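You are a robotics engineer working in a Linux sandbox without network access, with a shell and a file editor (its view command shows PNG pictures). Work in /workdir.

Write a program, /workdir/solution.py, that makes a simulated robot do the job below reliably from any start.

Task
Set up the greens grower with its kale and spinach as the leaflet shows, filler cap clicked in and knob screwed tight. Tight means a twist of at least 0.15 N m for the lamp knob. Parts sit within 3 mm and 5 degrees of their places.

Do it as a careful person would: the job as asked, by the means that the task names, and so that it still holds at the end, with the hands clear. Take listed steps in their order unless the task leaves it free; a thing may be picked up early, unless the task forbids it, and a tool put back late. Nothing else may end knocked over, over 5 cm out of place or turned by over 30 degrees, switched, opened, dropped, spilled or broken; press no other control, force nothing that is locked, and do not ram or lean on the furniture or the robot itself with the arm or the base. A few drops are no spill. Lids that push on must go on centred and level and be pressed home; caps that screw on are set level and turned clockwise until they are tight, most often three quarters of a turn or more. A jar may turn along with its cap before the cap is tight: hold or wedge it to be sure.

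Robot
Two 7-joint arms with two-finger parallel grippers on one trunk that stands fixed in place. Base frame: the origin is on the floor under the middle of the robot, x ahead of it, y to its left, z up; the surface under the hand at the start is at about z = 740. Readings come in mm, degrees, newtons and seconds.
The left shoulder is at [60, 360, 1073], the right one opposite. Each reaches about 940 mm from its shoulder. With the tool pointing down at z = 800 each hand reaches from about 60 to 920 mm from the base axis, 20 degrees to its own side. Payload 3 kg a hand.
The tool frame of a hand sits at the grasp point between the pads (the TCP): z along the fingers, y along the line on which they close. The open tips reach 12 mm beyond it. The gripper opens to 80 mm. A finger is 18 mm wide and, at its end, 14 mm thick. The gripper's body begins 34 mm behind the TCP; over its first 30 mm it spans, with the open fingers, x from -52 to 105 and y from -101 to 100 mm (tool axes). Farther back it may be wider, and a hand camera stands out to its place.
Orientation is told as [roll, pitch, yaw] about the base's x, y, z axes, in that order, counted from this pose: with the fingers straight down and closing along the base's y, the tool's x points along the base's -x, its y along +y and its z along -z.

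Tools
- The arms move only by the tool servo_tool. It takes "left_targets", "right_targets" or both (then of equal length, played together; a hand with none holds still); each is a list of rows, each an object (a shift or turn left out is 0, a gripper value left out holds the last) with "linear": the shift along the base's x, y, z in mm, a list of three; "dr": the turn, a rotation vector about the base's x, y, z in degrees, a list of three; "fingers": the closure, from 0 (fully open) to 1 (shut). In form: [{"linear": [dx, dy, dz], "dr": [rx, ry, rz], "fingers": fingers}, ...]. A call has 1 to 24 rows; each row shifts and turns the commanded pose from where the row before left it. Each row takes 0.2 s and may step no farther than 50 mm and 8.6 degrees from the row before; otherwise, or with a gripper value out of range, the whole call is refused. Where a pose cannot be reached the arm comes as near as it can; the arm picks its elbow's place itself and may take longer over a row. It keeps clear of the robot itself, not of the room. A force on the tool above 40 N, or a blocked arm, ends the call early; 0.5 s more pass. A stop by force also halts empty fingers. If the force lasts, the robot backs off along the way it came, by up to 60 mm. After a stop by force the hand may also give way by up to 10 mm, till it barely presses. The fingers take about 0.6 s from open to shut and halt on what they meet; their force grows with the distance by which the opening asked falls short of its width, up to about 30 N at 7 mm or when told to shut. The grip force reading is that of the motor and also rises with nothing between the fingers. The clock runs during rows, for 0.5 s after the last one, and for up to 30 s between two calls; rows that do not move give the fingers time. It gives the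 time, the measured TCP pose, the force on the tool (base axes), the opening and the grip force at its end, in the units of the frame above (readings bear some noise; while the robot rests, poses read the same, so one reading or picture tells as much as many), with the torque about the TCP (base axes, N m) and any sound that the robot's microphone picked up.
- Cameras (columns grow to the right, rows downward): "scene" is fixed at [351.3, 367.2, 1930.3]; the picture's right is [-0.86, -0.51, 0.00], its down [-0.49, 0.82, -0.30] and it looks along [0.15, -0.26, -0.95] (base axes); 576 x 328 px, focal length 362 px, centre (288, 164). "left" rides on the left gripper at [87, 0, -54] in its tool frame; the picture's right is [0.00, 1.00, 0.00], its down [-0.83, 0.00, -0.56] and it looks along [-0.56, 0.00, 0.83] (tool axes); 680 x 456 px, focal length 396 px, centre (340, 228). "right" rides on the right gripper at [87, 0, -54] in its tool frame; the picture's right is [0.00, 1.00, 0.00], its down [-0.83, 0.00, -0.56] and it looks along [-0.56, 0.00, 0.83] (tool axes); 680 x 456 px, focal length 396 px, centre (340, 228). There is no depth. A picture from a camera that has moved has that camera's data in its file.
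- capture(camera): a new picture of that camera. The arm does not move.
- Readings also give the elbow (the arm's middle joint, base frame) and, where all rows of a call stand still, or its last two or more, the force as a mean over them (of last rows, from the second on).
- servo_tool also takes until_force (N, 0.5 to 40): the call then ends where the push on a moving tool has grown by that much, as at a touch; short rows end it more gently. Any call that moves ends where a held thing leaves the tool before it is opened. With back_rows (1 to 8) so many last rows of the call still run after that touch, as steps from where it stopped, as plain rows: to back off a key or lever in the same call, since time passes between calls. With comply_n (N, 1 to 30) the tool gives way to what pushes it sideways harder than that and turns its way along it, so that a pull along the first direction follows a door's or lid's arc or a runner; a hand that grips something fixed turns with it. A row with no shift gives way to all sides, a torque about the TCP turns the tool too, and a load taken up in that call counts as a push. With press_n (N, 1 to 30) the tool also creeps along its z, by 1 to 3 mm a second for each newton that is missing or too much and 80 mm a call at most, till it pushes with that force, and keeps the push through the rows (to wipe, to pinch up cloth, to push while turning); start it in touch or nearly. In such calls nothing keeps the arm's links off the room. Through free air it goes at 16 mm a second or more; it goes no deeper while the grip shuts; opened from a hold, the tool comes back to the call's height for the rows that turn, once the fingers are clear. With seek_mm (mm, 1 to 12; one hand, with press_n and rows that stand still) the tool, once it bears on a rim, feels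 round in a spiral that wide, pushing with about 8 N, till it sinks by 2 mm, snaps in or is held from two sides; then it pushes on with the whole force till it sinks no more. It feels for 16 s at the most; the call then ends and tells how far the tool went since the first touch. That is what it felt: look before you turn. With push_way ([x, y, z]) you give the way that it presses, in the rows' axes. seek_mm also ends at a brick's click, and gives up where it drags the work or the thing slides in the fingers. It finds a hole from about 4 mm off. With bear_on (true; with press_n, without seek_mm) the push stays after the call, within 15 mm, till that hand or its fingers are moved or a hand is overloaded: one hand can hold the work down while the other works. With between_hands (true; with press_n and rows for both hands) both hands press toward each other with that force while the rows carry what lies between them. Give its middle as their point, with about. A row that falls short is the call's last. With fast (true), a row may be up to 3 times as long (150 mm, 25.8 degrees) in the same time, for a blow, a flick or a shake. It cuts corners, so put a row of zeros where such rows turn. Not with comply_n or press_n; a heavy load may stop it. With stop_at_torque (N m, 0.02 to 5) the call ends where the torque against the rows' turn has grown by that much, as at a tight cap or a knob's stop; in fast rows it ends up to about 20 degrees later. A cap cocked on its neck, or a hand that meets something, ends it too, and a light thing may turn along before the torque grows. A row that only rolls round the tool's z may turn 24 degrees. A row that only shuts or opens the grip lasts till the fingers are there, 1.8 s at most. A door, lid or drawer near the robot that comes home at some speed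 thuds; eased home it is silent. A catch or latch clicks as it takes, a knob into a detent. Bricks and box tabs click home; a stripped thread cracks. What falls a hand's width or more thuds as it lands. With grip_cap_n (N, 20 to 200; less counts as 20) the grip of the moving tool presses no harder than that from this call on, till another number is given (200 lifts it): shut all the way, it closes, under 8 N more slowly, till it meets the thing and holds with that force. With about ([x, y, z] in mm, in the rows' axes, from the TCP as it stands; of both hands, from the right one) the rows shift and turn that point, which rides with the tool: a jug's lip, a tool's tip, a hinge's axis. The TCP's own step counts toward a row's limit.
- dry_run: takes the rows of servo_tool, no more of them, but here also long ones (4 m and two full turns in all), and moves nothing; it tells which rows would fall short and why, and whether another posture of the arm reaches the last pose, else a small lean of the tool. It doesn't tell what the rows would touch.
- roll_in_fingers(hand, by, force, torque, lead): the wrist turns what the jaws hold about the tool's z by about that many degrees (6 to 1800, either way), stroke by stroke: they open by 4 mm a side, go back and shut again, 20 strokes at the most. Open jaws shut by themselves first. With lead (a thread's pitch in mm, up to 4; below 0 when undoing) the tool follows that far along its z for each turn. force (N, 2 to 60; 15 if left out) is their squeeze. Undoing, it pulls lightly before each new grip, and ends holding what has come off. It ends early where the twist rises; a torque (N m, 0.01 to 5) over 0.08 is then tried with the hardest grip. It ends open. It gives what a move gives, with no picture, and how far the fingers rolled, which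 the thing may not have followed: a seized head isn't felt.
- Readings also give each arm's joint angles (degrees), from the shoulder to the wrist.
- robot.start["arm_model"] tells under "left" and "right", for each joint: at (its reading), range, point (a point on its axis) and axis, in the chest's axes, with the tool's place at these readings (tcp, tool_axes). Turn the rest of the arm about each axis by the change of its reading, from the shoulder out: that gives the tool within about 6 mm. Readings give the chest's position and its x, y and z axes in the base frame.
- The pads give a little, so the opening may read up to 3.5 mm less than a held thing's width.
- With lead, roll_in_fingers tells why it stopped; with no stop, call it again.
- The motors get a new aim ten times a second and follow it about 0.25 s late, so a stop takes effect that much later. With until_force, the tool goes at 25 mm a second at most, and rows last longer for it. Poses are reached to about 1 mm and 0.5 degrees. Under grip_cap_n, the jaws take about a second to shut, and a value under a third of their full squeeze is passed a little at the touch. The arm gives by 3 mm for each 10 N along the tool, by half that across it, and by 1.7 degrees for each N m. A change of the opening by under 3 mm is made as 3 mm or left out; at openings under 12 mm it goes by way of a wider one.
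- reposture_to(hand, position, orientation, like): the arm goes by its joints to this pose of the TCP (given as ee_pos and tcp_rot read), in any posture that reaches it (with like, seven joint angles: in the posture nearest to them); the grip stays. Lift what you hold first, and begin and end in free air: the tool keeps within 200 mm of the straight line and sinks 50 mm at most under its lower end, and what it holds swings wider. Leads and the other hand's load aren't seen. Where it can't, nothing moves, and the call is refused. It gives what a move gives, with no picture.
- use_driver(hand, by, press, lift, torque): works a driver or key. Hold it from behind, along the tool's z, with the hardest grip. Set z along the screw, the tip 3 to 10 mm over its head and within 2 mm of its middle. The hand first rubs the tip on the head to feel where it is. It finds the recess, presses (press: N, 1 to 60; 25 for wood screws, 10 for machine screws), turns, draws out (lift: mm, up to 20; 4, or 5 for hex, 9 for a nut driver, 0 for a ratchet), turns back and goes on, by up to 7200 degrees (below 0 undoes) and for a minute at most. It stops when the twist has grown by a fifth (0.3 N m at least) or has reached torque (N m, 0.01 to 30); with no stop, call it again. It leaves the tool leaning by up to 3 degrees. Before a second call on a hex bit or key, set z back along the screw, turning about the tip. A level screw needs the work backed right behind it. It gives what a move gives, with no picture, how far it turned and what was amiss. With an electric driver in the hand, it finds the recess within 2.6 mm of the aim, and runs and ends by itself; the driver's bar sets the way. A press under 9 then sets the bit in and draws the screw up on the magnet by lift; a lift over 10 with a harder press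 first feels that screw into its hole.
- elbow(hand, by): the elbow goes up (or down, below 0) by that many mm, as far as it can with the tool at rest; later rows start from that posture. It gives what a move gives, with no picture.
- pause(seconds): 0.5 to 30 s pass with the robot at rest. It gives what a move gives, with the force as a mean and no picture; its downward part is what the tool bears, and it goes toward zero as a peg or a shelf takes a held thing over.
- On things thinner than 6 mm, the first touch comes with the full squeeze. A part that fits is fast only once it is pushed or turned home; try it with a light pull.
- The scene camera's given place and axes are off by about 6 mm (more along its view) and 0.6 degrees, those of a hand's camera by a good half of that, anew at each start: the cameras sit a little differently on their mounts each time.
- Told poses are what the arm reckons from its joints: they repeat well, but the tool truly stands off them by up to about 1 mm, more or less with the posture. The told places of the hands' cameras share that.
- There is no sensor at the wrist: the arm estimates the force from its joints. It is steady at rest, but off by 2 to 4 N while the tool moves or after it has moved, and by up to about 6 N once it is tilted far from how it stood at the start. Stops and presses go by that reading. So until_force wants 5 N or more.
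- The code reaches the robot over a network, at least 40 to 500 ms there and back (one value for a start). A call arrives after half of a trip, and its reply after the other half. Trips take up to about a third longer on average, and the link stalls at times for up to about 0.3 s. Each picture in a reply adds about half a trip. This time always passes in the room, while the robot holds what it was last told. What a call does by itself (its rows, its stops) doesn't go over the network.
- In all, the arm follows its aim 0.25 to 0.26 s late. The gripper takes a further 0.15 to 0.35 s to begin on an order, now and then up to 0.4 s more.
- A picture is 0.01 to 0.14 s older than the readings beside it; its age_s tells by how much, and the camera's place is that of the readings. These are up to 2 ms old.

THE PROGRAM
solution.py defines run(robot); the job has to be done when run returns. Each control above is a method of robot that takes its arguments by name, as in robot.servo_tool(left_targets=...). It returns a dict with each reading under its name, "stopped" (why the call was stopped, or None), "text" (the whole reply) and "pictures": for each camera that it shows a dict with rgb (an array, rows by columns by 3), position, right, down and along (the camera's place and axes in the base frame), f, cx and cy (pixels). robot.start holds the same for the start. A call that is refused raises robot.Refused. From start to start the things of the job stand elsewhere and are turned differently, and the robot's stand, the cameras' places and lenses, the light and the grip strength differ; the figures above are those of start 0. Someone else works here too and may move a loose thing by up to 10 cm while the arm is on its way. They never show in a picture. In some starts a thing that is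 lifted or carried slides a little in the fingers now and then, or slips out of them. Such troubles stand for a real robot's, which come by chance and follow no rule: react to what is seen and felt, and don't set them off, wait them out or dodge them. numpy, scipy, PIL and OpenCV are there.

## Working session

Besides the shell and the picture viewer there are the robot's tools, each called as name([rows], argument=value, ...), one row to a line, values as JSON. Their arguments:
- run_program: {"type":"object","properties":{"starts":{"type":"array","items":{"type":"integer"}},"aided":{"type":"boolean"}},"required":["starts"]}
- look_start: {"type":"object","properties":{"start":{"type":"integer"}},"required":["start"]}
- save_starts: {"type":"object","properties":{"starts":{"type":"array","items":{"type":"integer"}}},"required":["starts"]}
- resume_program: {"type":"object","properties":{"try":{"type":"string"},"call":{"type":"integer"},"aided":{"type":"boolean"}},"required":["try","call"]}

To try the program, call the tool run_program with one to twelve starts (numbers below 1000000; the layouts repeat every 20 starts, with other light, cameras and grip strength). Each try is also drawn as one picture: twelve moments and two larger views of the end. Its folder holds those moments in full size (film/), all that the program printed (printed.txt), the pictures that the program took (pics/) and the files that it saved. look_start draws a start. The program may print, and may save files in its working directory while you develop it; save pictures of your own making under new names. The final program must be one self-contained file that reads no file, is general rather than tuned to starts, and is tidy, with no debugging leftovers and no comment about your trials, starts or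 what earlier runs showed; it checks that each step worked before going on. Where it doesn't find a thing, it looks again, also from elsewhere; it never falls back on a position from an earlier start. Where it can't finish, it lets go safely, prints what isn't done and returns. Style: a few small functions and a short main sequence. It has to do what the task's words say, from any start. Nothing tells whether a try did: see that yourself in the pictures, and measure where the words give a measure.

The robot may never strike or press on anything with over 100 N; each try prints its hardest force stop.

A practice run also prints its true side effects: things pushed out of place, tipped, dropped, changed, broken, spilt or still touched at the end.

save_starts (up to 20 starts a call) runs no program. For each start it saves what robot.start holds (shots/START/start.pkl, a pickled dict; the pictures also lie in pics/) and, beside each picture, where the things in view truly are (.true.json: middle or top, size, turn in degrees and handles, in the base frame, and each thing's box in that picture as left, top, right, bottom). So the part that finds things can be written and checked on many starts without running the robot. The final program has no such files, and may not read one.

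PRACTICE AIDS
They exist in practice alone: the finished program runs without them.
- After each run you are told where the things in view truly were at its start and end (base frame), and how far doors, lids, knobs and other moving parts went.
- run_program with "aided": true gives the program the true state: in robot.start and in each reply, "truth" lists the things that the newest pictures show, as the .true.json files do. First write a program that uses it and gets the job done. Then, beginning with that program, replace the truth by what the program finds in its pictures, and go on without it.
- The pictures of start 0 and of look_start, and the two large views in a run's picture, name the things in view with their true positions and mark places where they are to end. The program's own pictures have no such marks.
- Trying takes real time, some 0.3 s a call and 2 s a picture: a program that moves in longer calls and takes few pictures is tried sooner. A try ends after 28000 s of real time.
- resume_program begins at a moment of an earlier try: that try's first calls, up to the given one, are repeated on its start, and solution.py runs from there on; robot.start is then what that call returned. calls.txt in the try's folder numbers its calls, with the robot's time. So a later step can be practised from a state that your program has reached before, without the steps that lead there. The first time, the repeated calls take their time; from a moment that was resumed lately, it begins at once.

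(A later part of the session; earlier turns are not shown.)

```bash
cd /workdir; cat src/5_hand.py src/6_survey.py
```

```text
# ---------------------------------------------------------------- the arms

HAND_BODY = [
    Solid([(a * x, b * 102, z) for a in (-1, 1) for b in (-1, 1) for x, z in ((24, -32), (33, -48), (33, -105))]),
    box((-54, -30), (-18, 18), (-80, -36)), box((72, 107), (-17, 17), (-77, -34)),
    box((30, 80), (-9, 9), (-92, -53)), lathe((50, -105), (90, -120), (90, -160), (60, -260))]
HAND_SKIN = np.vstack([solid.skin(step) for solid, step in zip(HAND_BODY, (10, 10, 8, 10, 18))])
LENS, SIGHT = np.array([[87, 0, -54], [-0.56, 0, 0.83]])
MARGINS, CROWDING = (0, 2, 4, 8), np.array([150, 40, 15])


def outline(load):
    """Points of the hand and its load, in the tool frame."""
    return np.vstack([HAND_SKIN, [0, 0, 30]] + ([apply(load.pose, load.shape.corners)] if load else []))


def spins(axes, degrees):
    """Rotation matrices about one axis, for many angles."""
    return Rotation.from_rotvec(np.outer(degrees, axes), degrees=True).as_matrix()


class Hand:
    def __init__(self, robot, side, scene):
        self.robot, self.side, self.scene, self.reply = robot, side, scene, robot.start
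        self.sign = 1 if side == "left" else -1
        self.model = {k: np.array(v, float) for k, v in robot.start["arm_model"][side].items()}
        self.chest = np.array(robot.start["chest position"], float)
        self.shoulder = self.chest + self.model["point"][0]
        self.mount, self.woods = np.zeros(6), []
        self.rigs = []           # the camera's pose in the tool frame, as told at each picture
        self.pose = self.aim = self.read_pose()
        self.other = None        # the other hand
        self.load = None         # the thing in the fingers, posed in the tool frame
        self.width = 0           # of what the fingers are to hold
        self.source = None       # where the load was taken from
        self.heard = ""
        self.shunned = []        # tool poses that failed, each with a cost for trying its like again

    def reading(self, name):
        return np.array(self.reply[f"{self.side}_{name}"], float)

    def read_pose(self):
        return pose(*self.reading("ee_pos"), *self.reading("tcp_rot")) @ DOWN

    @property
    def gap(self):
        return float(self.reading("finger_gap"))

    def call(self, control, **arguments):
        """Uses one of the robot's controls; returns why it stopped, if it did."""
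        try:
            self.reply = control(**arguments)
        except self.robot.Refused as refusal:
            raise Refusal(f"the robot refused: {refusal}") from None
        self.pose = self.read_pose()
        self.heard += self.reply["text"].partition("heard")[2]
        if self.load and (self.gap < self.width - 5 or "left the tool" in str(self.reply["stopped"])):
            name, self.load, self.aim = self.load.shape.name, None, self.pose
            raise Mishap(f"the {name} slipped out")
        return self.reply["stopped"]

    def forward(self, joints):
        """The tool's places, axes and Jacobians for many sets of joint angles."""
        m = self.model
        R, t = np.tile(np.eye(3), (len(joints), 1, 1)), np.tile(self.chest, (len(joints), 1))
        points, axes = [], []
        for axis, point, angles in zip(m["axis"], m["point"], (joints - m["at"]).T):
            points.append(R @ point + t), axes.append(R @ axis)
            R = R @ spins(axis, angles)
            t = points[-1] - R @ point
        tip, points, axes = R @ m["tcp"] + t, np.stack(points, 1), np.stack(axes, 1)
        jacobian = np.concatenate([np.cross(axes, tip[:, None] - points) / 300, axes], 2)
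        return tip, R @ m["tool_axes"].T, jacobian.transpose(0, 2, 1)

    def misgivings(self, poses):
        """The cost of each tool pose for being like one that failed; inf if the wrist would be too near the body."""
        wrists = poses[:, :3, 3] - 250 * poses[:, :3, 2]
        fine = (length(wrists - self.shoulder * [1, -1, 1]) > 230) & (length(wrists[:, :2]) > 200)
        cost = np.where(fine, 0, np.inf)
        for T, penalty in self.shunned:
            cost[(abs(poses - T)[:, :3, :3].max((1, 2)) < 0.25) & (length((poses - T)[:, :2, 3]) < 45)] += penalty
        return cost

    def postures(self, poses):
        """Elbow-up joint angles for each pose, and how awkward they are (inf if out of reach)."""
        goals = np.repeat(np.array(poses), 3, axis=0)
        low, high = self.model["range"].T + [[8], [-8]]
        joints = np.tile([0.0, 15, 0, 120, 0, 60, 0], (len(goals), 1))
        joints[:, 0] = -self.sign * heading((goals[:, :3, 3] - self.shoulder).T)
        joints[:, 6] = np.tile([-150, -45, 60], len(poses))
        for _ in range(40):
            tip, R, J = self.forward(joints)
            error = np.c_[(goals[:, :3, 3] - tip) / 300,
                          Rotation.from_matrix(goals[:, :3, :3] @ R.transpose(0, 2, 1)).as_rotvec()]
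            relax = (-np.radians(joints) * [0, 0, 0.4, 0, 0.05, 0, 0])[..., None]
            Jt = J.transpose(0, 2, 1)
            step = relax + Jt @ np.linalg.solve(J @ Jt + 1e-4 * np.eye(6), error[..., None] - J @ relax)
            step = np.degrees(step[..., 0])
            joints = np.clip(joints + step / np.maximum(1, abs(step).max(1, keepdims=True) / 25), low, high)
        cramped = np.maximum(0, 25 - np.minimum(joints - low, high - joints)).sum(1)
        cost = abs(joints) @ [0, 0, 1, 0, 0.2, 0, 0.1] + 2 * cramped + self.misgivings(goals)
        cost = np.where(length(error) < 3e-3, cost, np.inf).reshape(-1, 3)
        return joints.reshape(-1, 3, 7)[np.arange(len(cost)), cost.argmin(1)], cost.min(1)

    def cruising_height(self, tool, load=None):
        """The height at which the hand and its load pass over all the parts."""
        return self.scene.top + 60 - (outline(load) @ tool[2, :3]).min()

    def costs(self, poses, gap, but=(), load=None):
        """How ill each tool pose suits: inf if it is out of reach or the hand would touch something."""
        top = self.scene.obstacles(but) + 1
        skin = np.vstack([HAND_SKIN] + [finger.skin(4) for finger in fingers(gap)])
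        points = np.array([apply(T, skin) for T in poses])
        under = cells(points)
        tight = np.array([(points[..., 2] < cv2.dilate(top, disc(m))[under]).any(1) for m in MARGINS])
        cost = np.where(tight[0], np.inf, CROWDING @ tight[1:])
        free = np.flatnonzero(~tight[0])
        if len(free):
            low = [poses[i] for i in free]
            high = [shifted(T, UP * max(60, self.cruising_height(T, load) - T[2, 3])) for T in low]
            cost[free] += self.postures(low + high)[1].reshape(2, -1).max(0)
        return cost

    def headroom(self, joints):
        """By how much the hand and its load clear all the parts on the way to these joint angles."""
        tip, R, _ = self.forward(np.linspace(self.reading("joint angles"), joints, 12))
        return (tip[:, 2] + outline(self.load) @ R[:, 2].T).min() - self.scene.top

    def reposture(self, goal):
        """Goes to the goal by the joints, or to above it if the way would sag too low."""
        joints, cost = self.postures([goal])
        rise = 45 - self.headroom(joints[0])
        if rise > 10 and cost[0] < np.inf:
            note("sag", round(rise))
            self.lift(rise)
            goal = shifted(goal, UP * rise)
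            joints, cost = self.postures([goal])
        if np.isinf(cost[0]):
            raise Refusal("a pose is out of reach")
        angles = Rotation.from_matrix((goal @ DOWN)[:3, :3]).as_euler("xyz", degrees=True)
        stopped = self.call(self.robot.reposture_to, hand=self.side, position=goal[:3, 3].tolist(),
                            orientation=angles.tolist(), like=joints[0].tolist())
        self.aim = self.pose if stopped else goal
        if stopped:
            raise Mishap(stopped)

    def upright(self, tool):
        """A pose near this one, above everything, with the fingers straight down."""
        spot = apply(tool, [0, 0, -60])[:2]
        down = pose(*spot, yaw=heading(spot - self.shoulder[:2])) @ DOWN
        return shifted(down, UP * (self.cruising_height(down, self.load) + 30))

    def swing(self, goal):
        """Goes through free air by the joints; if they find no way to or from a leaning pose, by upright ones."""
        detour = [self.upright(T) for T in (self.aim, goal) if tilt(T) < 145]
        for way in [[goal]] + [detour + [goal]] * bool(detour):
            with contextlib.suppress(Refusal):
                for T in way:
                    self.reposture(T)
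                return
        self.shunned.append((goal, np.inf))
        raise Refusal("the arm finds no way")

    def servo(self, rows, **options):
        return self.call(self.robot.servo_tool, **{f"{self.side}_targets": rows}, **options)

    def move(self, goal, step=40, **options):
        """Goes straight to the goal; returns why it stopped short, if it did."""
        shift, turn = goal[:3, 3] - self.aim[:3, 3], turn_between(self.aim, goal)
        count = int(max(length(shift) / step, length(turn) / 8)) + 1
        row = {"linear": (shift / count).tolist(), "dr": (turn / count).tolist()}
        for done in range(0, count, 24):
            stopped = self.servo([row] * min(24, count - done), **options)
            if stopped:
                self.aim = self.pose
                return stopped
        self.aim = goal
        return None

    def go(self, goal, step=40, **options):
        stopped = self.move(goal, step, **options)
        if stopped:
            raise Mishap(stopped)

    def lift(self, by, step=40):
        self.go(shifted(self.aim, UP * by), step)

    def cruise(self, goal):
        """Up above everything and across till it is over the goal."""
        here, there = (self.cruising_height(T, self.load) for T in (self.aim, goal))
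        if self.aim[2, 3] < here - 2:
            self.lift(here - self.aim[2, 3])
        self.swing(shifted(goal, UP * max(0, there - goal[2, 3])))

    def park(self):
        goal = pose(380, 540 * self.sign, 1060) @ DOWN
        if length((self.aim - goal)[:3, 3]) > 20:
            self.cruise(goal)

    def travel(self, goal):
        """Goes to above the goal, once the other hand, if it is idle, is out of the way."""
        if not self.other.load:
            self.other.park()
        self.cruise(goal)

    def open(self, gap):
        self.load = None
        self.servo([{"fingers": float(np.clip(1 - gap / 80, 0, 1))}])

    def shut(self, force=200):
        self.servo([{"fingers": 1.0}, {}], grip_cap_n=force)

    def press(self, force, seconds=0.6, **options):
        """Pushes straight down with that force."""
        self.servo([{}] * int(seconds / 0.2 + 0.5), press_n=force, push_way=[0, 0, -1], **options)
        self.aim = self.pose

    def look(self):
        """Takes a picture; its place gives the tool's pose with less noise than the readings do."""
        picture = self.robot.capture(camera=self.side)["pictures"][self.side]
        self.rigs.append(inv(self.read_pose()) @ camera_pose(picture))
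        self.pose = camera_pose(picture) @ inv(np.mean(self.rigs, axis=0))
        return View(picture, self.mount, self.woods, self.pose, self.gap)

    def eyeing(self, point, distance, yaw, pitch):
        """The tool pose, above everything, at which its camera looks at the point from at least that far."""
        tool = pose(pitch=pitch, yaw=yaw) @ DOWN
        lens, sight = apply(tool, [LENS, SIGHT])
        distance = max(distance, (point[2] - lens[2] - self.cruising_height(tool)) / sight[2])
        return shifted(tool, point - lens - distance * sight)


# ---------------------------------------------------------------- looking over the table

KIT = {"left": Counter({DECK: 1, POST: 1, LAMP: 1}),
       "right": Counter({PUMP: 1, BASKET: 4, PLUG: 4, DOME: 4, GAUGE: 1, CAP: 1, KNOB: 1})}
ZONE = {"left": ((280, -220), (940, 760), 0), "right": ((240, -620), (980, 320), 0)}
WHOLE_TABLE = ((170, -620), (980, 800), 0)
LEDGES = (14, 62, 76, 92, 114, 201, 216)     # heights at which a part may come to lie on the grower
# Rounds of sights: the point looked at, the camera's distance, and the tool's yaw and pitch.
SIGHTS = {
    "left": [[(640, 400, 450, 0, 10), (640, 100, 440, 0, 15), (400, 120, 420, 0, 22),
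              (640, 200, 440, -90, 8), (640, 350, 440, 80, 8)],
             [(600, 560, 400, 20, 10), (560, 450, 400, -70, 10), (700, 520, 380, 70, 15), (520, 250, 420, 0, 0),
              (380, 450, 420, 100, 10), (380, 400, 420, -120, 10)]],
    "right": [[(500, -210, 430, 0, 15), (720, -210, 400, 0, 22), (600, -100, 430, -90, 8),
               (600, -290, 430, 90, 8), (740, -240, 380, -60, 0), (740, -200, 380, 60, 0)],
              [(560, 20, 400, 30, 10), (700, -440, 380, -20, 10), (480, -400, 400, 60, 5),
               (760, -20, 380, 0, 0), (400, -100, 400, -60, 5), (450, 150, 400, 40, 10),
               (340, -200, 420, 120, 10)]]}


def view_from(hand, goal):
    """A list with the view from that tool pose; it is empty if the arm doesn't get there."""
    try:
        hand.travel(goal)
    except Mishap:
        return []
    if hand.gap < 70:
        hand.open(80)
    return [hand.look()]


def views_of(hand, sights):
    goals = [hand.eyeing([x, y, TABLE + 30], *rest) for x, y, *rest in sights]
    return [view for goal, cost in zip(goals, hand.postures(goals)[1]) if cost < np.inf
            for view in view_from(hand, goal)]


def views_around(hand, point, count=3, distance=290, pitch=0, hindrance=lambda goal: 0):
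    """So many views of the point from different sides, as far as they are within reach."""
    yaws, leans = grid_in((0, 0), (345, 30), 15).T
    goals, views = [hand.eyeing(point, distance, yaw, pitch - lean) for yaw, lean in zip(yaws, leans)], []
    cost = hand.postures(goals)[1] + [hindrance(goal) for goal in goals] + 8 * leans
    while len(views) < count and cost.min() < np.inf:
        best = cost.argmin()
        taken = view_from(hand, goals[best])
        cost[np.cos(np.radians(yaws - yaws[best])) > (0.3 if taken else 0.9)] = np.inf
        views += taken
    return views


def watch(hand, point):
    """Two views by the other hand's camera of what this hand holds over the point."""
    body = [(hand.pose, solid) for solid in HAND_BODY + fingers(hand.gap)]
    arm = np.linspace(hand.pose[:3, 3], apply(hand.pose, [0, 0, -400]), 5)

    def hindrance(goal):
        room = length(arm - apply(goal, [0, 0, -120])).min()
        if room < 170 or hidden(point, apply(goal, LENS), body, 10)[0]:
            return np.inf
        return 5 * max(0, 330 - room) + length(goal[:3, 3] - hand.other.shoulder) / 10

    views = views_around(hand.other, point, 2, 400, -8, hindrance)
    for view in views:
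        view.screens += body
    hand.other.park()
    return views


def borne_out(thing, views, others):
    """Whether the views agree that the thing is where it is thought to be."""
    showing = [view for view in views if view.shows(thing.middle)]
    if len(showing) < 2:
        return True
    seen, others = Thing(thing.shape, thing.pose), [t for t in others if t is not thing]
    fit([seen], showing, (1.5, 1.5, 0.5, 0.5, 0.5, 2), others, reaches=(5, 3, 2))
    return merit(seen, showing, others) > 0.25


def inspect(hand, thing):
    """Looks from close by for a thing that may lie any way up, and adds it to the scene if it is there."""
    scene = hand.scene

    def hindrance(goal):
        return 200 * hidden(thing.middle, apply(goal, LENS), bodies_of(scene.things))[0]

    views = views_around(hand, thing.middle, pitch=8, hindrance=hindrance)
    if len(views) < 3:
        views += views_around(hand.other, thing.middle, pitch=8, hindrance=hindrance)
    zones = [zone_around(thing.middle, 20 + thing.shape.size / 2, max(0, thing.bottom - MAT))]
    found = find_fallen(scene, {thing.shape: 1}, views, zones, (3, 5 if thing.shape.size > 150 else 20), scene.least)
    scene.loose += found
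    note("inspect", brief(thing), [brief(t, views) for t in found])


def missing(hand):
    return KIT[hand.side] - Counter(t.shape for t in hand.scene.things)


def take_stock(hand, views, rounds_done):
    """Looks for this hand's missing parts, wherever they may have fallen, in more and more views."""
    scene = hand.scene
    rounds = [(eye, sights) for eye in (hand, hand.other) for sights in SIGHTS[eye.side]]
    ledges = [zone_around(scene.base.middle, 170, rise) for rise in LEDGES
              if TABLE + rise < max(t.top for t in scene.grower) + 5]
    for eye, sights in [(hand, [])] + rounds[rounds_done:]:
        if not missing(hand):
            scene.least = 0.36
            return
        views = views + (views_of(eye, sights) if sights else [])
        scene.chart(views)
        wanted = {shape: count + 1 for shape, count in missing(hand).items()}
        found = find_fallen(scene, wanted, views, [scene.on_table(WHOLE_TABLE)] + ledges, (6, 3), scene.least - 0.06)
        note("stock", [brief(t, views) for t in found])
        for thing in found:
            if thing.shape in missing(hand):
                inspect(hand, thing)
    scene.least = max(0.2, scene.least - 0.05)


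def add_parts(hand, views):
    """Adds those of this hand's parts that the views show laid out."""
    scene = hand.scene
    for least in (0.62, 0.35):
        scene.chart(views)
        found = find(missing(hand), scene.past_leaflet(views), scene.on_table(ZONE[hand.side]), scene.things, least)
        note("parts", [brief(t, views) for t in found])
        scene.loose += found
    scene.chart(views)


def calibrate(things, views):
    """Corrects the camera by the tank on the table and the deck on its mat."""
    for thing in things:
        thing.pose = levelled(thing.pose, TABLE if thing.shape is TANK else MAT + 12)
    fit(things, views, (8, 8, 0.1, 0.1, 0.1, 5), things, reaches=(14, 10, 8, 6, 4, 3, 2, 2), calibrate=True)


def survey_left(hand):
    """Finds the tank and the large parts, and corrects the left camera by them."""
    scene, views = hand.scene, []
    for sights in SIGHTS["left"]:
        views += views_of(hand, sights)
        for _ in range(2):
            found = find({TANK: 1, DECK: 1}, views, ZONE["left"])
            calibrate(found, views)
        if len(found) == 2:
            break
    else:
        raise Mishap("the tank and the deck are not both in sight")
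    tank, deck = sorted(found, key=lambda t: t.shape is DECK)
    views += views_around(hand, tank.middle)
    centre(tank, views, [deck])
    calibrate(found, views)
    scene.grower, scene.loose = [tank], [deck]
    add_parts(hand, views)
    note("left mount", hand.mount.round(2), tank.pose[:3, 3].round(1), round(heading(tank.pose[:3, 0])), tank.support)
    return views


def survey_right(hand):
    """Corrects the right camera by the tank, and finds the small parts."""
    scene = hand.scene
    views = views_around(hand, scene.base.middle) + views_of(hand, SIGHTS["right"][0])
    calibrate([scene.base], views)
    if scene.base.support < 0.6:
        hand.mount[:] = 0
        calibrate([scene.base], find_grower(hand) + views)
    add_parts(hand, views)
    note("right mount", hand.mount.round(2), scene.base.pose[:3, 3].round(1), scene.base.support)
    return views


def see_grower(scene, views, doubt, load=None):
    """Measures the grower where it is thought to be; False if the views show that it isn't there."""
    base = scene.base
    seen = Thing(base.shape, levelled(base.pose, TABLE if base.shape is TANK else TABLE + 75))
    others = [t for t in scene.things if t.shape is not TANK and t is not base] + ([load] if load else [])
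    fit([seen], views, (doubt, doubt, 0.5, 0.1, 0.1, doubt / 2), others, reaches=(12, 8, 5, 3, 2))
    moved = length(seen.middle - base.middle)
    if seen.support > 0.5:
        scene.shift_grower(seen.pose @ inv(base.pose))
    return seen.support > 0.5 or seen.edges < 25 or seen.support > 0.35 and moved < 1.5


def see_fitted(scene, thing, views, load=None):
    """Measures a part of the grower within the play that it has there; tells whether it is there."""
    play = {POST: (1, 1, 0.4, 0.6, 0.6, 0.1), LAMP: (2, 2, 0.6, 1, 1, 2)}
    seen = Thing(thing.shape, thing.pose)
    others = [t for t in scene.things if t is not thing] + ([load] if load else [])
    fit([seen], views, play.get(thing.shape, (1, 1, 0.4, 0.05, 0.05, 0.5)), others, reaches=(10, 7, 5, 3, 2))
    if seen.support > 0.5:
        thing.pose = seen.pose
    return seen.support > 0.5


def find_grower(hand):
    """Looks at the grower from two sides, and searches for it if it has been moved; returns the views."""
    scene, base = hand.scene, hand.scene.base
    views = views_around(hand, base.middle, 2, 300)
    for distance, pitch in ((420, 10), (460, 0)):
        if see_grower(scene, views, 4):
            break
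        views += views_around(hand, base.middle, 3, distance, pitch)
        for found in find({base.shape: 1}, views, zone_around(base.middle, 240, base.bottom - TABLE)):
            if found.support > 0.5:
                scene.shift_grower(levelled(found.pose, base.pose[2, 3]) @ inv(base.pose))
    return views
```

```bash
cd /workdir; cat src/8_job.py; cat dev.py
```

```text
# ---------------------------------------------------------------- bringing the tank within reach

def strain(scene, hands, poses):
    """How hard it is for the arms to reach the seats at each of the tank's poses."""
    seats = [(*xy, 0) for xy in (*BASKET_HOLES, GAUGE_HOLE, FILLER_HOLE, PUMP_FRAME, SOCKET)]
    seats = np.array([apply(T, seats)[:, :2] for T in poses])
    left, right = (length(seats - hand.shoulder[:2]) for hand in hands)
    excess = [right.max(1) - 770, right[:, -1] - 745, left[:, -2:].max(1) - 745,
              400 - np.minimum(left[:, -2:].min(1), right.min(1)), 120 - room_in(~scene.leaflet)[cells(seats)].min(1)]
    return [1, 2, 2, 2, 2] @ np.maximum(excess, 0)


def better_spots(scene, hands):
    """The poses to which the tank can slide to be easier to work on, best first."""
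    tank = scene.fitted(TANK)
    bare, outline = scene.bare(scene.grower), TANK.skin[TANK.skin[:, 2] < 1][::3]
    room = room_in(bare) - room_in(~bare)

    def slid(x, y, turn):
        return shifted(pose(yaw=turn) @ shifted(tank.pose, -tank.middle), tank.middle + [x, y, 0])

    moves = grid_in((-320, -260, -40), (60, 160, 40), 10)
    gain = (strain(scene, hands, [tank.pose]) - strain(scene, hands, [slid(*move) for move in moves])
            - 15 - length(moves * [1, 1, 3]) / 15)
    for move in moves[np.argsort(-gain)[:(gain > 0).sum()]]:
        gaps = [room[cells(apply(slid(*move * part), outline))].min() for part in np.linspace(0, 1, 9)]
        if min(gaps) >= min(gaps[0], 10) - 2 and gaps[-1] > 8:
            yield slid(*move)


def slide_tank(hand):
    """Slides the tank by a wall or by its socket to where the arms work better; tells whether it did."""
    scene, tank = hand.scene, hand.scene.fitted(TANK)
    holds = [(0, -58, 58, 0), (-40, 58, 58, 0), (40, 58, 58, 0), (-128, 0, 58, 90), (128, 0, 58, 90)]
    grasps = [pose(x, y, z, yaw=yaw + flip) @ pose(**lean) @ DOWN
              for x, y, z, yaw in (holds if scene.base is tank else [(*SOCKET, 54, 90)])
              for flip in (0, 180) for lean in ({}, {"pitch": 18}, {"pitch": -18})]
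    for goal in itertools.islice(better_spots(scene, (hand, hand.other)), 20):
        way, gap = (inv(tank.pose) @ goal)[:3, 3], width_at(TANK, grasps[0]) + SLACK
        cost = (hand.costs([tank.pose @ grasp for grasp in grasps], gap, [tank])
                + hand.costs([goal @ grasp for grasp in grasps], gap, scene.grower))
        cost += [abs(np.cross(grasp[:3, 3], way)[2]) / length(way) + 2 * (180 - tilt(grasp)) for grasp in grasps]
        if cost.min() < np.inf:
            grasp = grasps[cost.argmin()]
            note("slide", way.round(), turn_between(tank.pose, goal).round(), grasp[:3, 3])
            seize(hand, tank, grasp)
            hand.move(goal @ grasp, step=10)
            scene.shift_grower(levelled(hand.aim @ inv(grasp), TABLE) @ inv(tank.pose))
            release(hand)
            return True
    return False


def bring_near(hand):
    """Slides the tank, if need be, till both arms reach all its seats."""
    for _ in range(4):
        try:
            if not slide_tank(hand):
                return
        except Mishap as mishap:
            note("MISHAP", mishap)
            print(f"Looking at the tank again, as {mishap}.")
        hand.scene.chart(find_grower(hand))


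# ---------------------------------------------------------------- fitting the parts

@dataclass(eq=False)
class Seat:
    shape: Shape
    on: Shape                # the part that takes it
    place: np.ndarray        # its pose in that part's frame
    depth: float             # how far it goes in
    shorts: tuple = (0,)     # from how far above its place it may slide in by itself
    leaves: int = 0          # 1 for spinach, -1 for kale
    grips: float = 0         # how far above its place its snap or thread begins
    sags: float = 0          # by how many mm and degrees it may sag in its seat

    @property
    def name(self):
        return ("", "spinach ", "kale ")[self.leaves] + self.shape.name

    def pose_in(self, scene):
        return levelled(scene.fitted(self.on).pose @ self.place)


STEPS = [
    Seat(PUMP, TANK, pose(*PUMP_FRAME, 7), 8),
    Seat(DECK, TANK, pose(z=75), 8),
    *(Seat(BASKET, DECK, pose(*xy, -40), 40, (0, 12, 20)) for xy in BASKET_HOLES),
    *(Seat(PLUG, DECK, pose(*xy, -36), 48, (14, 20, 27), int(np.sign(xy[0]))) for xy in BASKET_HOLES),
    *(Seat(DOME, DECK, pose(*xy, 3), 10) for xy in BASKET_HOLES),
    Seat(GAUGE, DECK, pose(*GAUGE_HOLE, -56), 56, (0, 12)),
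    Seat(CAP, DECK, pose(*FILLER_HOLE, -7.3), 7.3, grips=3),
    Seat(POST, TANK, pose(*SOCKET, 20), 42),
    Seat(LAMP, POST, pose(z=170), 35, sags=3),
    Seat(KNOB, LAMP, pose(z=24), 11, grips=9)]


def choose(hand, seat):
    """The best plan for one of the loose parts that fit the seat; makes way for one if need be."""
    def purpose(part):
        return plan(hand, part, alike(seat.shape, seat.pose_in(hand.scene), 18), seat.shorts, seat.shape is KNOB)

    for _ in range(5):
        parts = [t for t in hand.scene.loose if t.shape is seat.shape and t.greenness * seat.leaves >= 0]
        if not parts:
            raise Mishap(f"no {seat.name} is in sight")
        way, part = min(map(purpose, parts), key=lambda p: p.cost), min(parts, key=lambda t: tilt(t.pose))
        note("plan", seat.name, round(min(way.cost, 9999)))
        if way.cost < 400 or not make_way(hand, part, purpose):
            if way.cost < np.inf:
                return way
            hand.scene.strike_off(part)
            break
    raise Mishap(f"there is no way to fit the {seat.name}")


def feel_home(hand, seat, home, short, seek):
    """Lowers the load into its seat, with seek feeling round for the hole; tells whether it is in."""
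    def is_in():
        return hand.pose[2, 3] - home[2, 3] - short - seat.grips < (9 if seat.depth > 20 and not short else 2)

    hand.go(shifted(home, UP * (seat.depth + 4)), step=10)
    touched = hand.move(shifted(home, UP * (short or -12)), step=4 if seat.depth > 20 else 2, until_force=6)
    note("depth", seat.name, (hand.pose[:3, 3] - home[:3, 3]).round(2))
    if seek and not is_in() and seat.shape is not PLUG:
        hand.press(8, seek_mm=4)
        note("depth after seek", seat.name, (hand.pose[:3, 3] - home[:3, 3]).round(2))
    return bool(touched or short) and is_in()


def click_in(hand):
    for force in (26, 30):
        if not re.search("snap|click", hand.heard):
            hand.press(force, 2)
    if not re.search("snap|click", hand.heard):
        raise Mishap("the filler cap did not click in")


def screw_tight(hand):
    hand.load = None
    for _ in range(5):
        stopped = hand.call(hand.robot.roll_in_fingers, hand=hand.side, by=1200, force=25, torque=0.22, lead=1.25)
        hand.aim = hand.pose
        if stopped and "torque" in stopped:
            return
    raise Mishap("the knob does not get tight")


def observe(hand, seat, helped):
    """Measures the load and its seat; helped, by the other hand's camera as well."""
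    scene, host = hand.scene, hand.scene.fitted(seat.on)
    views = [hand.look()] if tilt(hand.load.pose) > 150 else []
    if helped or not views:
        views += watch(hand, seat.pose_in(scene)[:3, 3] + UP * seat.depth)
    if not views:
        return
    load = see_load(hand, views)
    if seat.shape is DECK and not helped:
        return
    there = see_grower(scene, views, 3, load)
    if host is not scene.base:
        there = see_fitted(scene, host, views, load) or there and host.shape is TANK
    if not there:
        raise Mishap("the grower is not where it was")


def insert(hand, seat, way):
    """Sets the load into its seat and lets go."""
    scene = hand.scene
    turn = inv(seat.pose_in(scene)) @ way.goal

    def home():
        return tool_for(hand, seat.pose_in(scene) @ turn)

    hand.travel(shifted(home(), UP * (seat.depth + 30)))
    if tilt(hand.load.pose) > 150:
        observe(hand, seat, helped=False)
    for attempt in range(3):
        hand.go(shifted(home(), UP * (seat.depth + 22)))
        observe(hand, seat, helped=attempt > 0)
        hand.heard, scene.highest = "", max(scene.top, Thing(seat.shape, way.goal).top)
        if feel_home(hand, seat, home(), way.short, seek=attempt > 0):
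            break
        hand.lift(seat.depth + 8, step=10)
    else:
        raise Mishap(f"the {seat.name} does not go in")
    if seat.shape is CAP:
        click_in(hand)
    if seat.shape is KNOB:
        screw_tight(hand)
    release(hand, 50)


def seated(scene, seat, views):
    """Tells whether the views show a part in the seat, and if so adds it to the grower."""
    due = seat.pose_in(scene)
    part = Thing(seat.shape, due)
    if seat.shape is PLUG:
        face = grid_in((-7, -7, 50), (7, 7, 50), 2)
        shares = [colour_share(part, views, colour, face) for colour in ("soil", "leaf", "purple")]
        note("plant", np.round(shares, 2))
        good = sum(shares) > 0.4
    else:
        fit([part], views, (2, 2, 2, 3, 3, 3), scene.things, reaches=(10, 7, 5, 3, 2))
        off, askew = length((part.pose - due)[:3, 3]), tilt(inv(due) @ part.pose)
        note("seated", seat.name, (part.pose - due)[:3, 3].round(1), round(askew, 1), round(part.support, 2), round(colour_share(part, views), 2))
        good = part.support > max(0.5, 1.05 - colour_share(part, views)) and max(off - 3.5, askew - 5) < seat.sags
    if good:
        scene.grower.append(Thing(seat.shape, part.pose if seat.sags else due, seat=seat))
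    return good


def check_domes(scene, views):
    """Strikes off the domes that no longer sit in their places; tells whether all still do."""
    domes = [t for t in scene.grower if t.shape is DOME and not scene.fitted(LAMP)]
    sitting = 0
    for dome in domes:
        scene.strike_off(dome)
        sitting += seated(scene, dome.seat, views)
    return sitting == len(domes)


def install(hand, seat):
    """Fits one part and looks that it sits right."""
    scene = hand.scene
    if seat.shape in (DECK, POST, LAMP):
        views = find_grower(hand)
        see_fitted(scene, scene.fitted(TANK), views)
        if not check_domes(scene, views):
            raise Mishap("a dome has left its place")
    way = choose(hand, seat)
    pick(hand, way)
    insert(hand, seat, way)
    if not (tilt(hand.aim) > 150 and seated(scene, seat, [hand.look()]) or seated(scene, seat, find_grower(hand))):
        raise Mishap(f"the {seat.name} is not seen in its place")


def recover(hand, seat):
    """After a mishap: puts back what is held, and looks what is where now."""
    scene, spot = hand.scene, hand.pose[:3, 3] * [1, 1, 0] + UP * (TABLE + 30)
    for holder in (hand, hand.other):
        if holder.load:
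            put_down(holder, holder.source)
    views = find_grower(hand) + views_around(hand, spot, 3, 340, 8)
    if seat.shape in missing(hand) and not seat.grips:
        seated(scene, seat, views)
    check_domes(scene, views)
    for thing in list(scene.loose):
        if not borne_out(thing, views, scene.things):
            note("struck", brief(thing))
            scene.strike_off(thing)
    take_stock(hand, views, 0)
    if not scene.fitted(POST):
        bring_near(hand if hand.side == "left" else hand.other)


def to_do(scene):
    return [seat for seat in STEPS if not any(thing.seat is seat for thing in scene.grower)]


def assemble(left, right):
    """Takes the leaflet's steps in their order, and tries again after a mishap."""
    setbacks, troubled = Counter(), False
    while to_do(left.scene):
        seat = to_do(left.scene)[0]
        hand = left if seat.shape in KIT["left"] else right
        try:
            (recover if troubled else install)(hand, seat)
            troubled = False
        except Mishap as mishap:
            note("MISHAP", mishap)
            setbacks[seat] += 1
            troubled = True
            if setbacks[seat] > 9:
                raise
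            if setbacks[seat] > 1:
                hand.shunned.append((hand.aim, 100))
            print(f"Trying the {seat.name} again, as {mishap}.")


def prepare(left, right):
    scene, left_views = left.scene, survey_left(left)
    large = list(scene.loose)
    scene.loose += find(KIT["right"], scene.past_leaflet(left_views), zone_around(scene.base.middle, 300), scene.things)
    note("near", [brief(t) for t in scene.loose])
    bring_near(left)
    scene.loose = large
    take_stock(right, survey_right(right), 1)
    take_stock(left, left_views, 1)


def withdraw(hand):
    """Lays down what the hand still holds and takes the hand away."""
    try:
        if hand.load:
            put_down(hand, hand.source)
        hand.park()
    except Mishap as mishap:
        print(f"The {hand.side} hand could not be withdrawn: {mishap}.")


def run(robot):
    scene = Scene()
    left, right = Hand(robot, "left", scene), Hand(robot, "right", scene)
    left.other, right.other = right, left
    try:
        prepare(left, right)
        assemble(left, right)
    except Mishap as mishap:
        print(f"Stopped, as {mishap}. Not fitted: {', '.join(seat.name for seat in to_do(scene))}.")
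    withdraw(right)
    withdraw(left)


# ======== development hooks
import pickle as _pk, traceback as _tb, time as _time
_LOG=open('log.txt','w');_N=[0];_VIEWS=[];_T=[0];_PIC=[0]
def note(*a): print('%.0f'%_T[0],*a,file=_LOG,flush=True)
def brief(t,views=None): return (t.shape.name[:3], *t.middle.round().astype(int).tolist(), round(tilt(t.pose)), round(float(merit(t, views) if views else t.support), 2), *([round(float(t.greenness), 2)] if t.shape is PLUG else []))
class _Proxy:
    def __init__(s,r): s.r=r;s.start=r.start;s.Refused=r.Refused
    def __getattr__(s,n):
        def f(**k):
            _N[0]+=1
            try: rep=getattr(s.r,n)(**k)
            except s.r.Refused as e: _REF[0]+=1;note('   #%d REFUSED'%_N[0],n,e,*[np.round(k[a]).tolist() for a in('position','orientation','like') if a in k]);raise
            _T[0]=rep.get('time_s',_T[0])
            if n=='dry_run': return rep
            if n=='capture':
                _PIC[0]=rep['pictures'][k['camera']];note('   #%d capture'%_N[0],k['camera']);return rep
            h=k.get('hand') or k.get('camera') or ('left' if 'left_targets' in k else 'right')
            rows=k.get(h+'_targets');d={a:b for a,b in k.items() if a not in(h+'_targets','hand','like','position','orientation','push_way')}
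            if rows: d['n']=len(rows);d['d']=np.sum([r.get('linear',[0,0,0]) for r in rows],0).round(1).tolist()
            if rows and 'fingers' in rows[0]: d['f']=round(rows[0]['fingers'],2)
            extra=[l for l in rep['text'].split('\n') if l.strip() and not l.startswith(('left_','right_','time_s','chest','left joints','right joints'))]
            note('   #%d'%_N[0],n[:5],h[0],d,rep[h+'_ee_pos'],rep[h+'_tcp_rot'],'F',rep[h+'_wrist_force'],'g',rep[h+'_finger_gap'],rep[h+'_finger_force'],('STOP '+str(rep['stopped']).split('; the commanded')[0].replace('the force on the tool changed by as much as was asked','force').replace('stopped in ','')) if rep['stopped'] else '',' / '.join(l for l in extra if not l.startswith('stopped in'))[:500] if n!='capture' else '')
            return rep
        return f
_look=Hand.look
def _look2(self):
    v=_look(self);v.n=_N[0];v.side=self.side;v.gap=self.gap;v.tool=self.pose
    _VIEWS.append(dict(n=v.n,side=v.side,pic={k:x for k,x in _PIC[0].items() if k!='rgb'},tool=v.tool,gap=v.gap,mount=self.mount.copy(),fits=[]));return v
Hand.look=_look2
_fit=fit
def fit(things,views,doubt,others=(),*a,**k):
    before=[t.pose.copy() for t in things];_fit(things,views,doubt,others,*a,**k)
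    if len(views)<=2 and _DEPTH[0]==0 and things:
        A=k.get('axes',np.eye(3))
        for t,b in zip(things,before):
            note('  fit',t.shape.name,[v.n for v in views],'d',((t.middle-apply(b,t.shape.middle))@A).round(2),(turn_between(b,t.pose)@A).round(1),'sup %.2f'%t.support)
            for v in views:
                for r in _VIEWS:
                    if r['n']==v.n: r['fits'].append(dict(name=t.shape.name,before=b,after=t.pose.copy(),doubt=doubt,axes=A,others=[(o.shape.name,o.pose.copy()) for o in others if o is not t]))
_DEPTH=[0]
def _quiet(f):
    def g(*a,**k):
        _DEPTH[0]+=1
        try: return f(*a,**k)
        finally: _DEPTH[0]-=1
    return g
find,find_fallen,right_way_round,borne_out=map(_quiet,(find,find_fallen,right_way_round,borne_out))
_SH={s.name:s for s in (TANK,DECK,LAMP,POST,PUMP,BASKET,PLUG,DOME,GAUGE,CAP,KNOB)}
import io as _io,zlib as _z,base64 as _b
def _dump(h):
    def t(x): return x and (x.shape.name,x.pose,x.support,x.greenness,STEPS.index(x.seat) if x.seat else None)
    sc=h[0].scene
    return dict(loose=[t(x) for x in sc.loose],grower=[t(x) for x in sc.grower],maps={k:v for k,v in sc.__dict__.items() if k not in('loose','grower')},
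        hands={x.side:{k:(v if k!='reply' else {a:b for a,b in v.items() if a!='pictures'}) for k,v in x.__dict__.items() if k not in('robot','scene','load','other')} for x in h})
_install=install;_SAVED=set()
def install(hand,seat):
    k=STEPS.index(seat)
    if k>=_UPTO: raise KeyError('upto')
    if k not in _SAVED:
        _SAVED.add(k);d=_dump((hand,hand.other));d['k']=k;d['n']=_N[0]
        note('STEP',k,seat.name,'after call',_N[0]-_REF[0])
        open('state%02d.z'%k,'wb').write(_z.compress(_pk.dumps(d)))
    return _install(hand,seat)
_recover=recover
def recover(hand,seat):
    if not(hand.load or hand.other.load):
        d=_dump((hand,hand.other));d['k']=STEPS.index(seat);d['n']=_N[0];d['troubled']=1
        note('RECOVER',_N[0],'after call',_N[0]-_REF[0]);open('state%02d.z'%_N[0],'wb').write(_z.compress(_pk.dumps(d)))
    return _recover(hand,seat)
def _load(robot,d):
    _N[0]=d['n'];sc=Scene();sc.__dict__.update(d['maps'])
    sc.loose,sc.grower=([Thing(_SH[x[0]],*x[1:3],0,x[3],STEPS[x[4]] if len(x)>4 and x[4] is not None else None) for x in d[k]] for k in('loose','grower'));H=[]
    for t,s in zip(sc.grower[1:],STEPS): t.seat=t.seat or s
    for side in('left','right'):
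        h=Hand.__new__(Hand);h.__dict__.update(d['hands'][side]);h.robot=robot;h.scene=sc;h.load=None;h.__dict__.setdefault('shunned',[]);h.__dict__.setdefault('rigs',[]);h.__dict__.setdefault('woods',[]);h.pose=h.read_pose();H.append(h)
    H[0].other,H[1].other=H[1],H[0];return H
def _resume(robot):
    d=_pk.loads(_z.decompress(_b.b64decode(_STATE)));H=_load(robot,d)
    try:
        if _EXP: _EXP(*H)
        if d.get('troubled'):
            s=STEPS[d['k']];recover(H[s.shape not in KIT['left']],s)
        assemble(*H)
    except Mishap as m: print('stopped',m)
    withdraw(H[1]);withdraw(H[0])
_EXP=None;_REF=[0]
_run=run;_STATE=None;_UPTO=99
def run(robot):
    try: (_resume if _STATE else _run)(_Proxy(robot))
    except Exception as e: note(_tb.format_exc());print('EXC',repr(e)[:150])
    finally:
        _pk.dump(_VIEWS,open('views.pkl','wb'))
```

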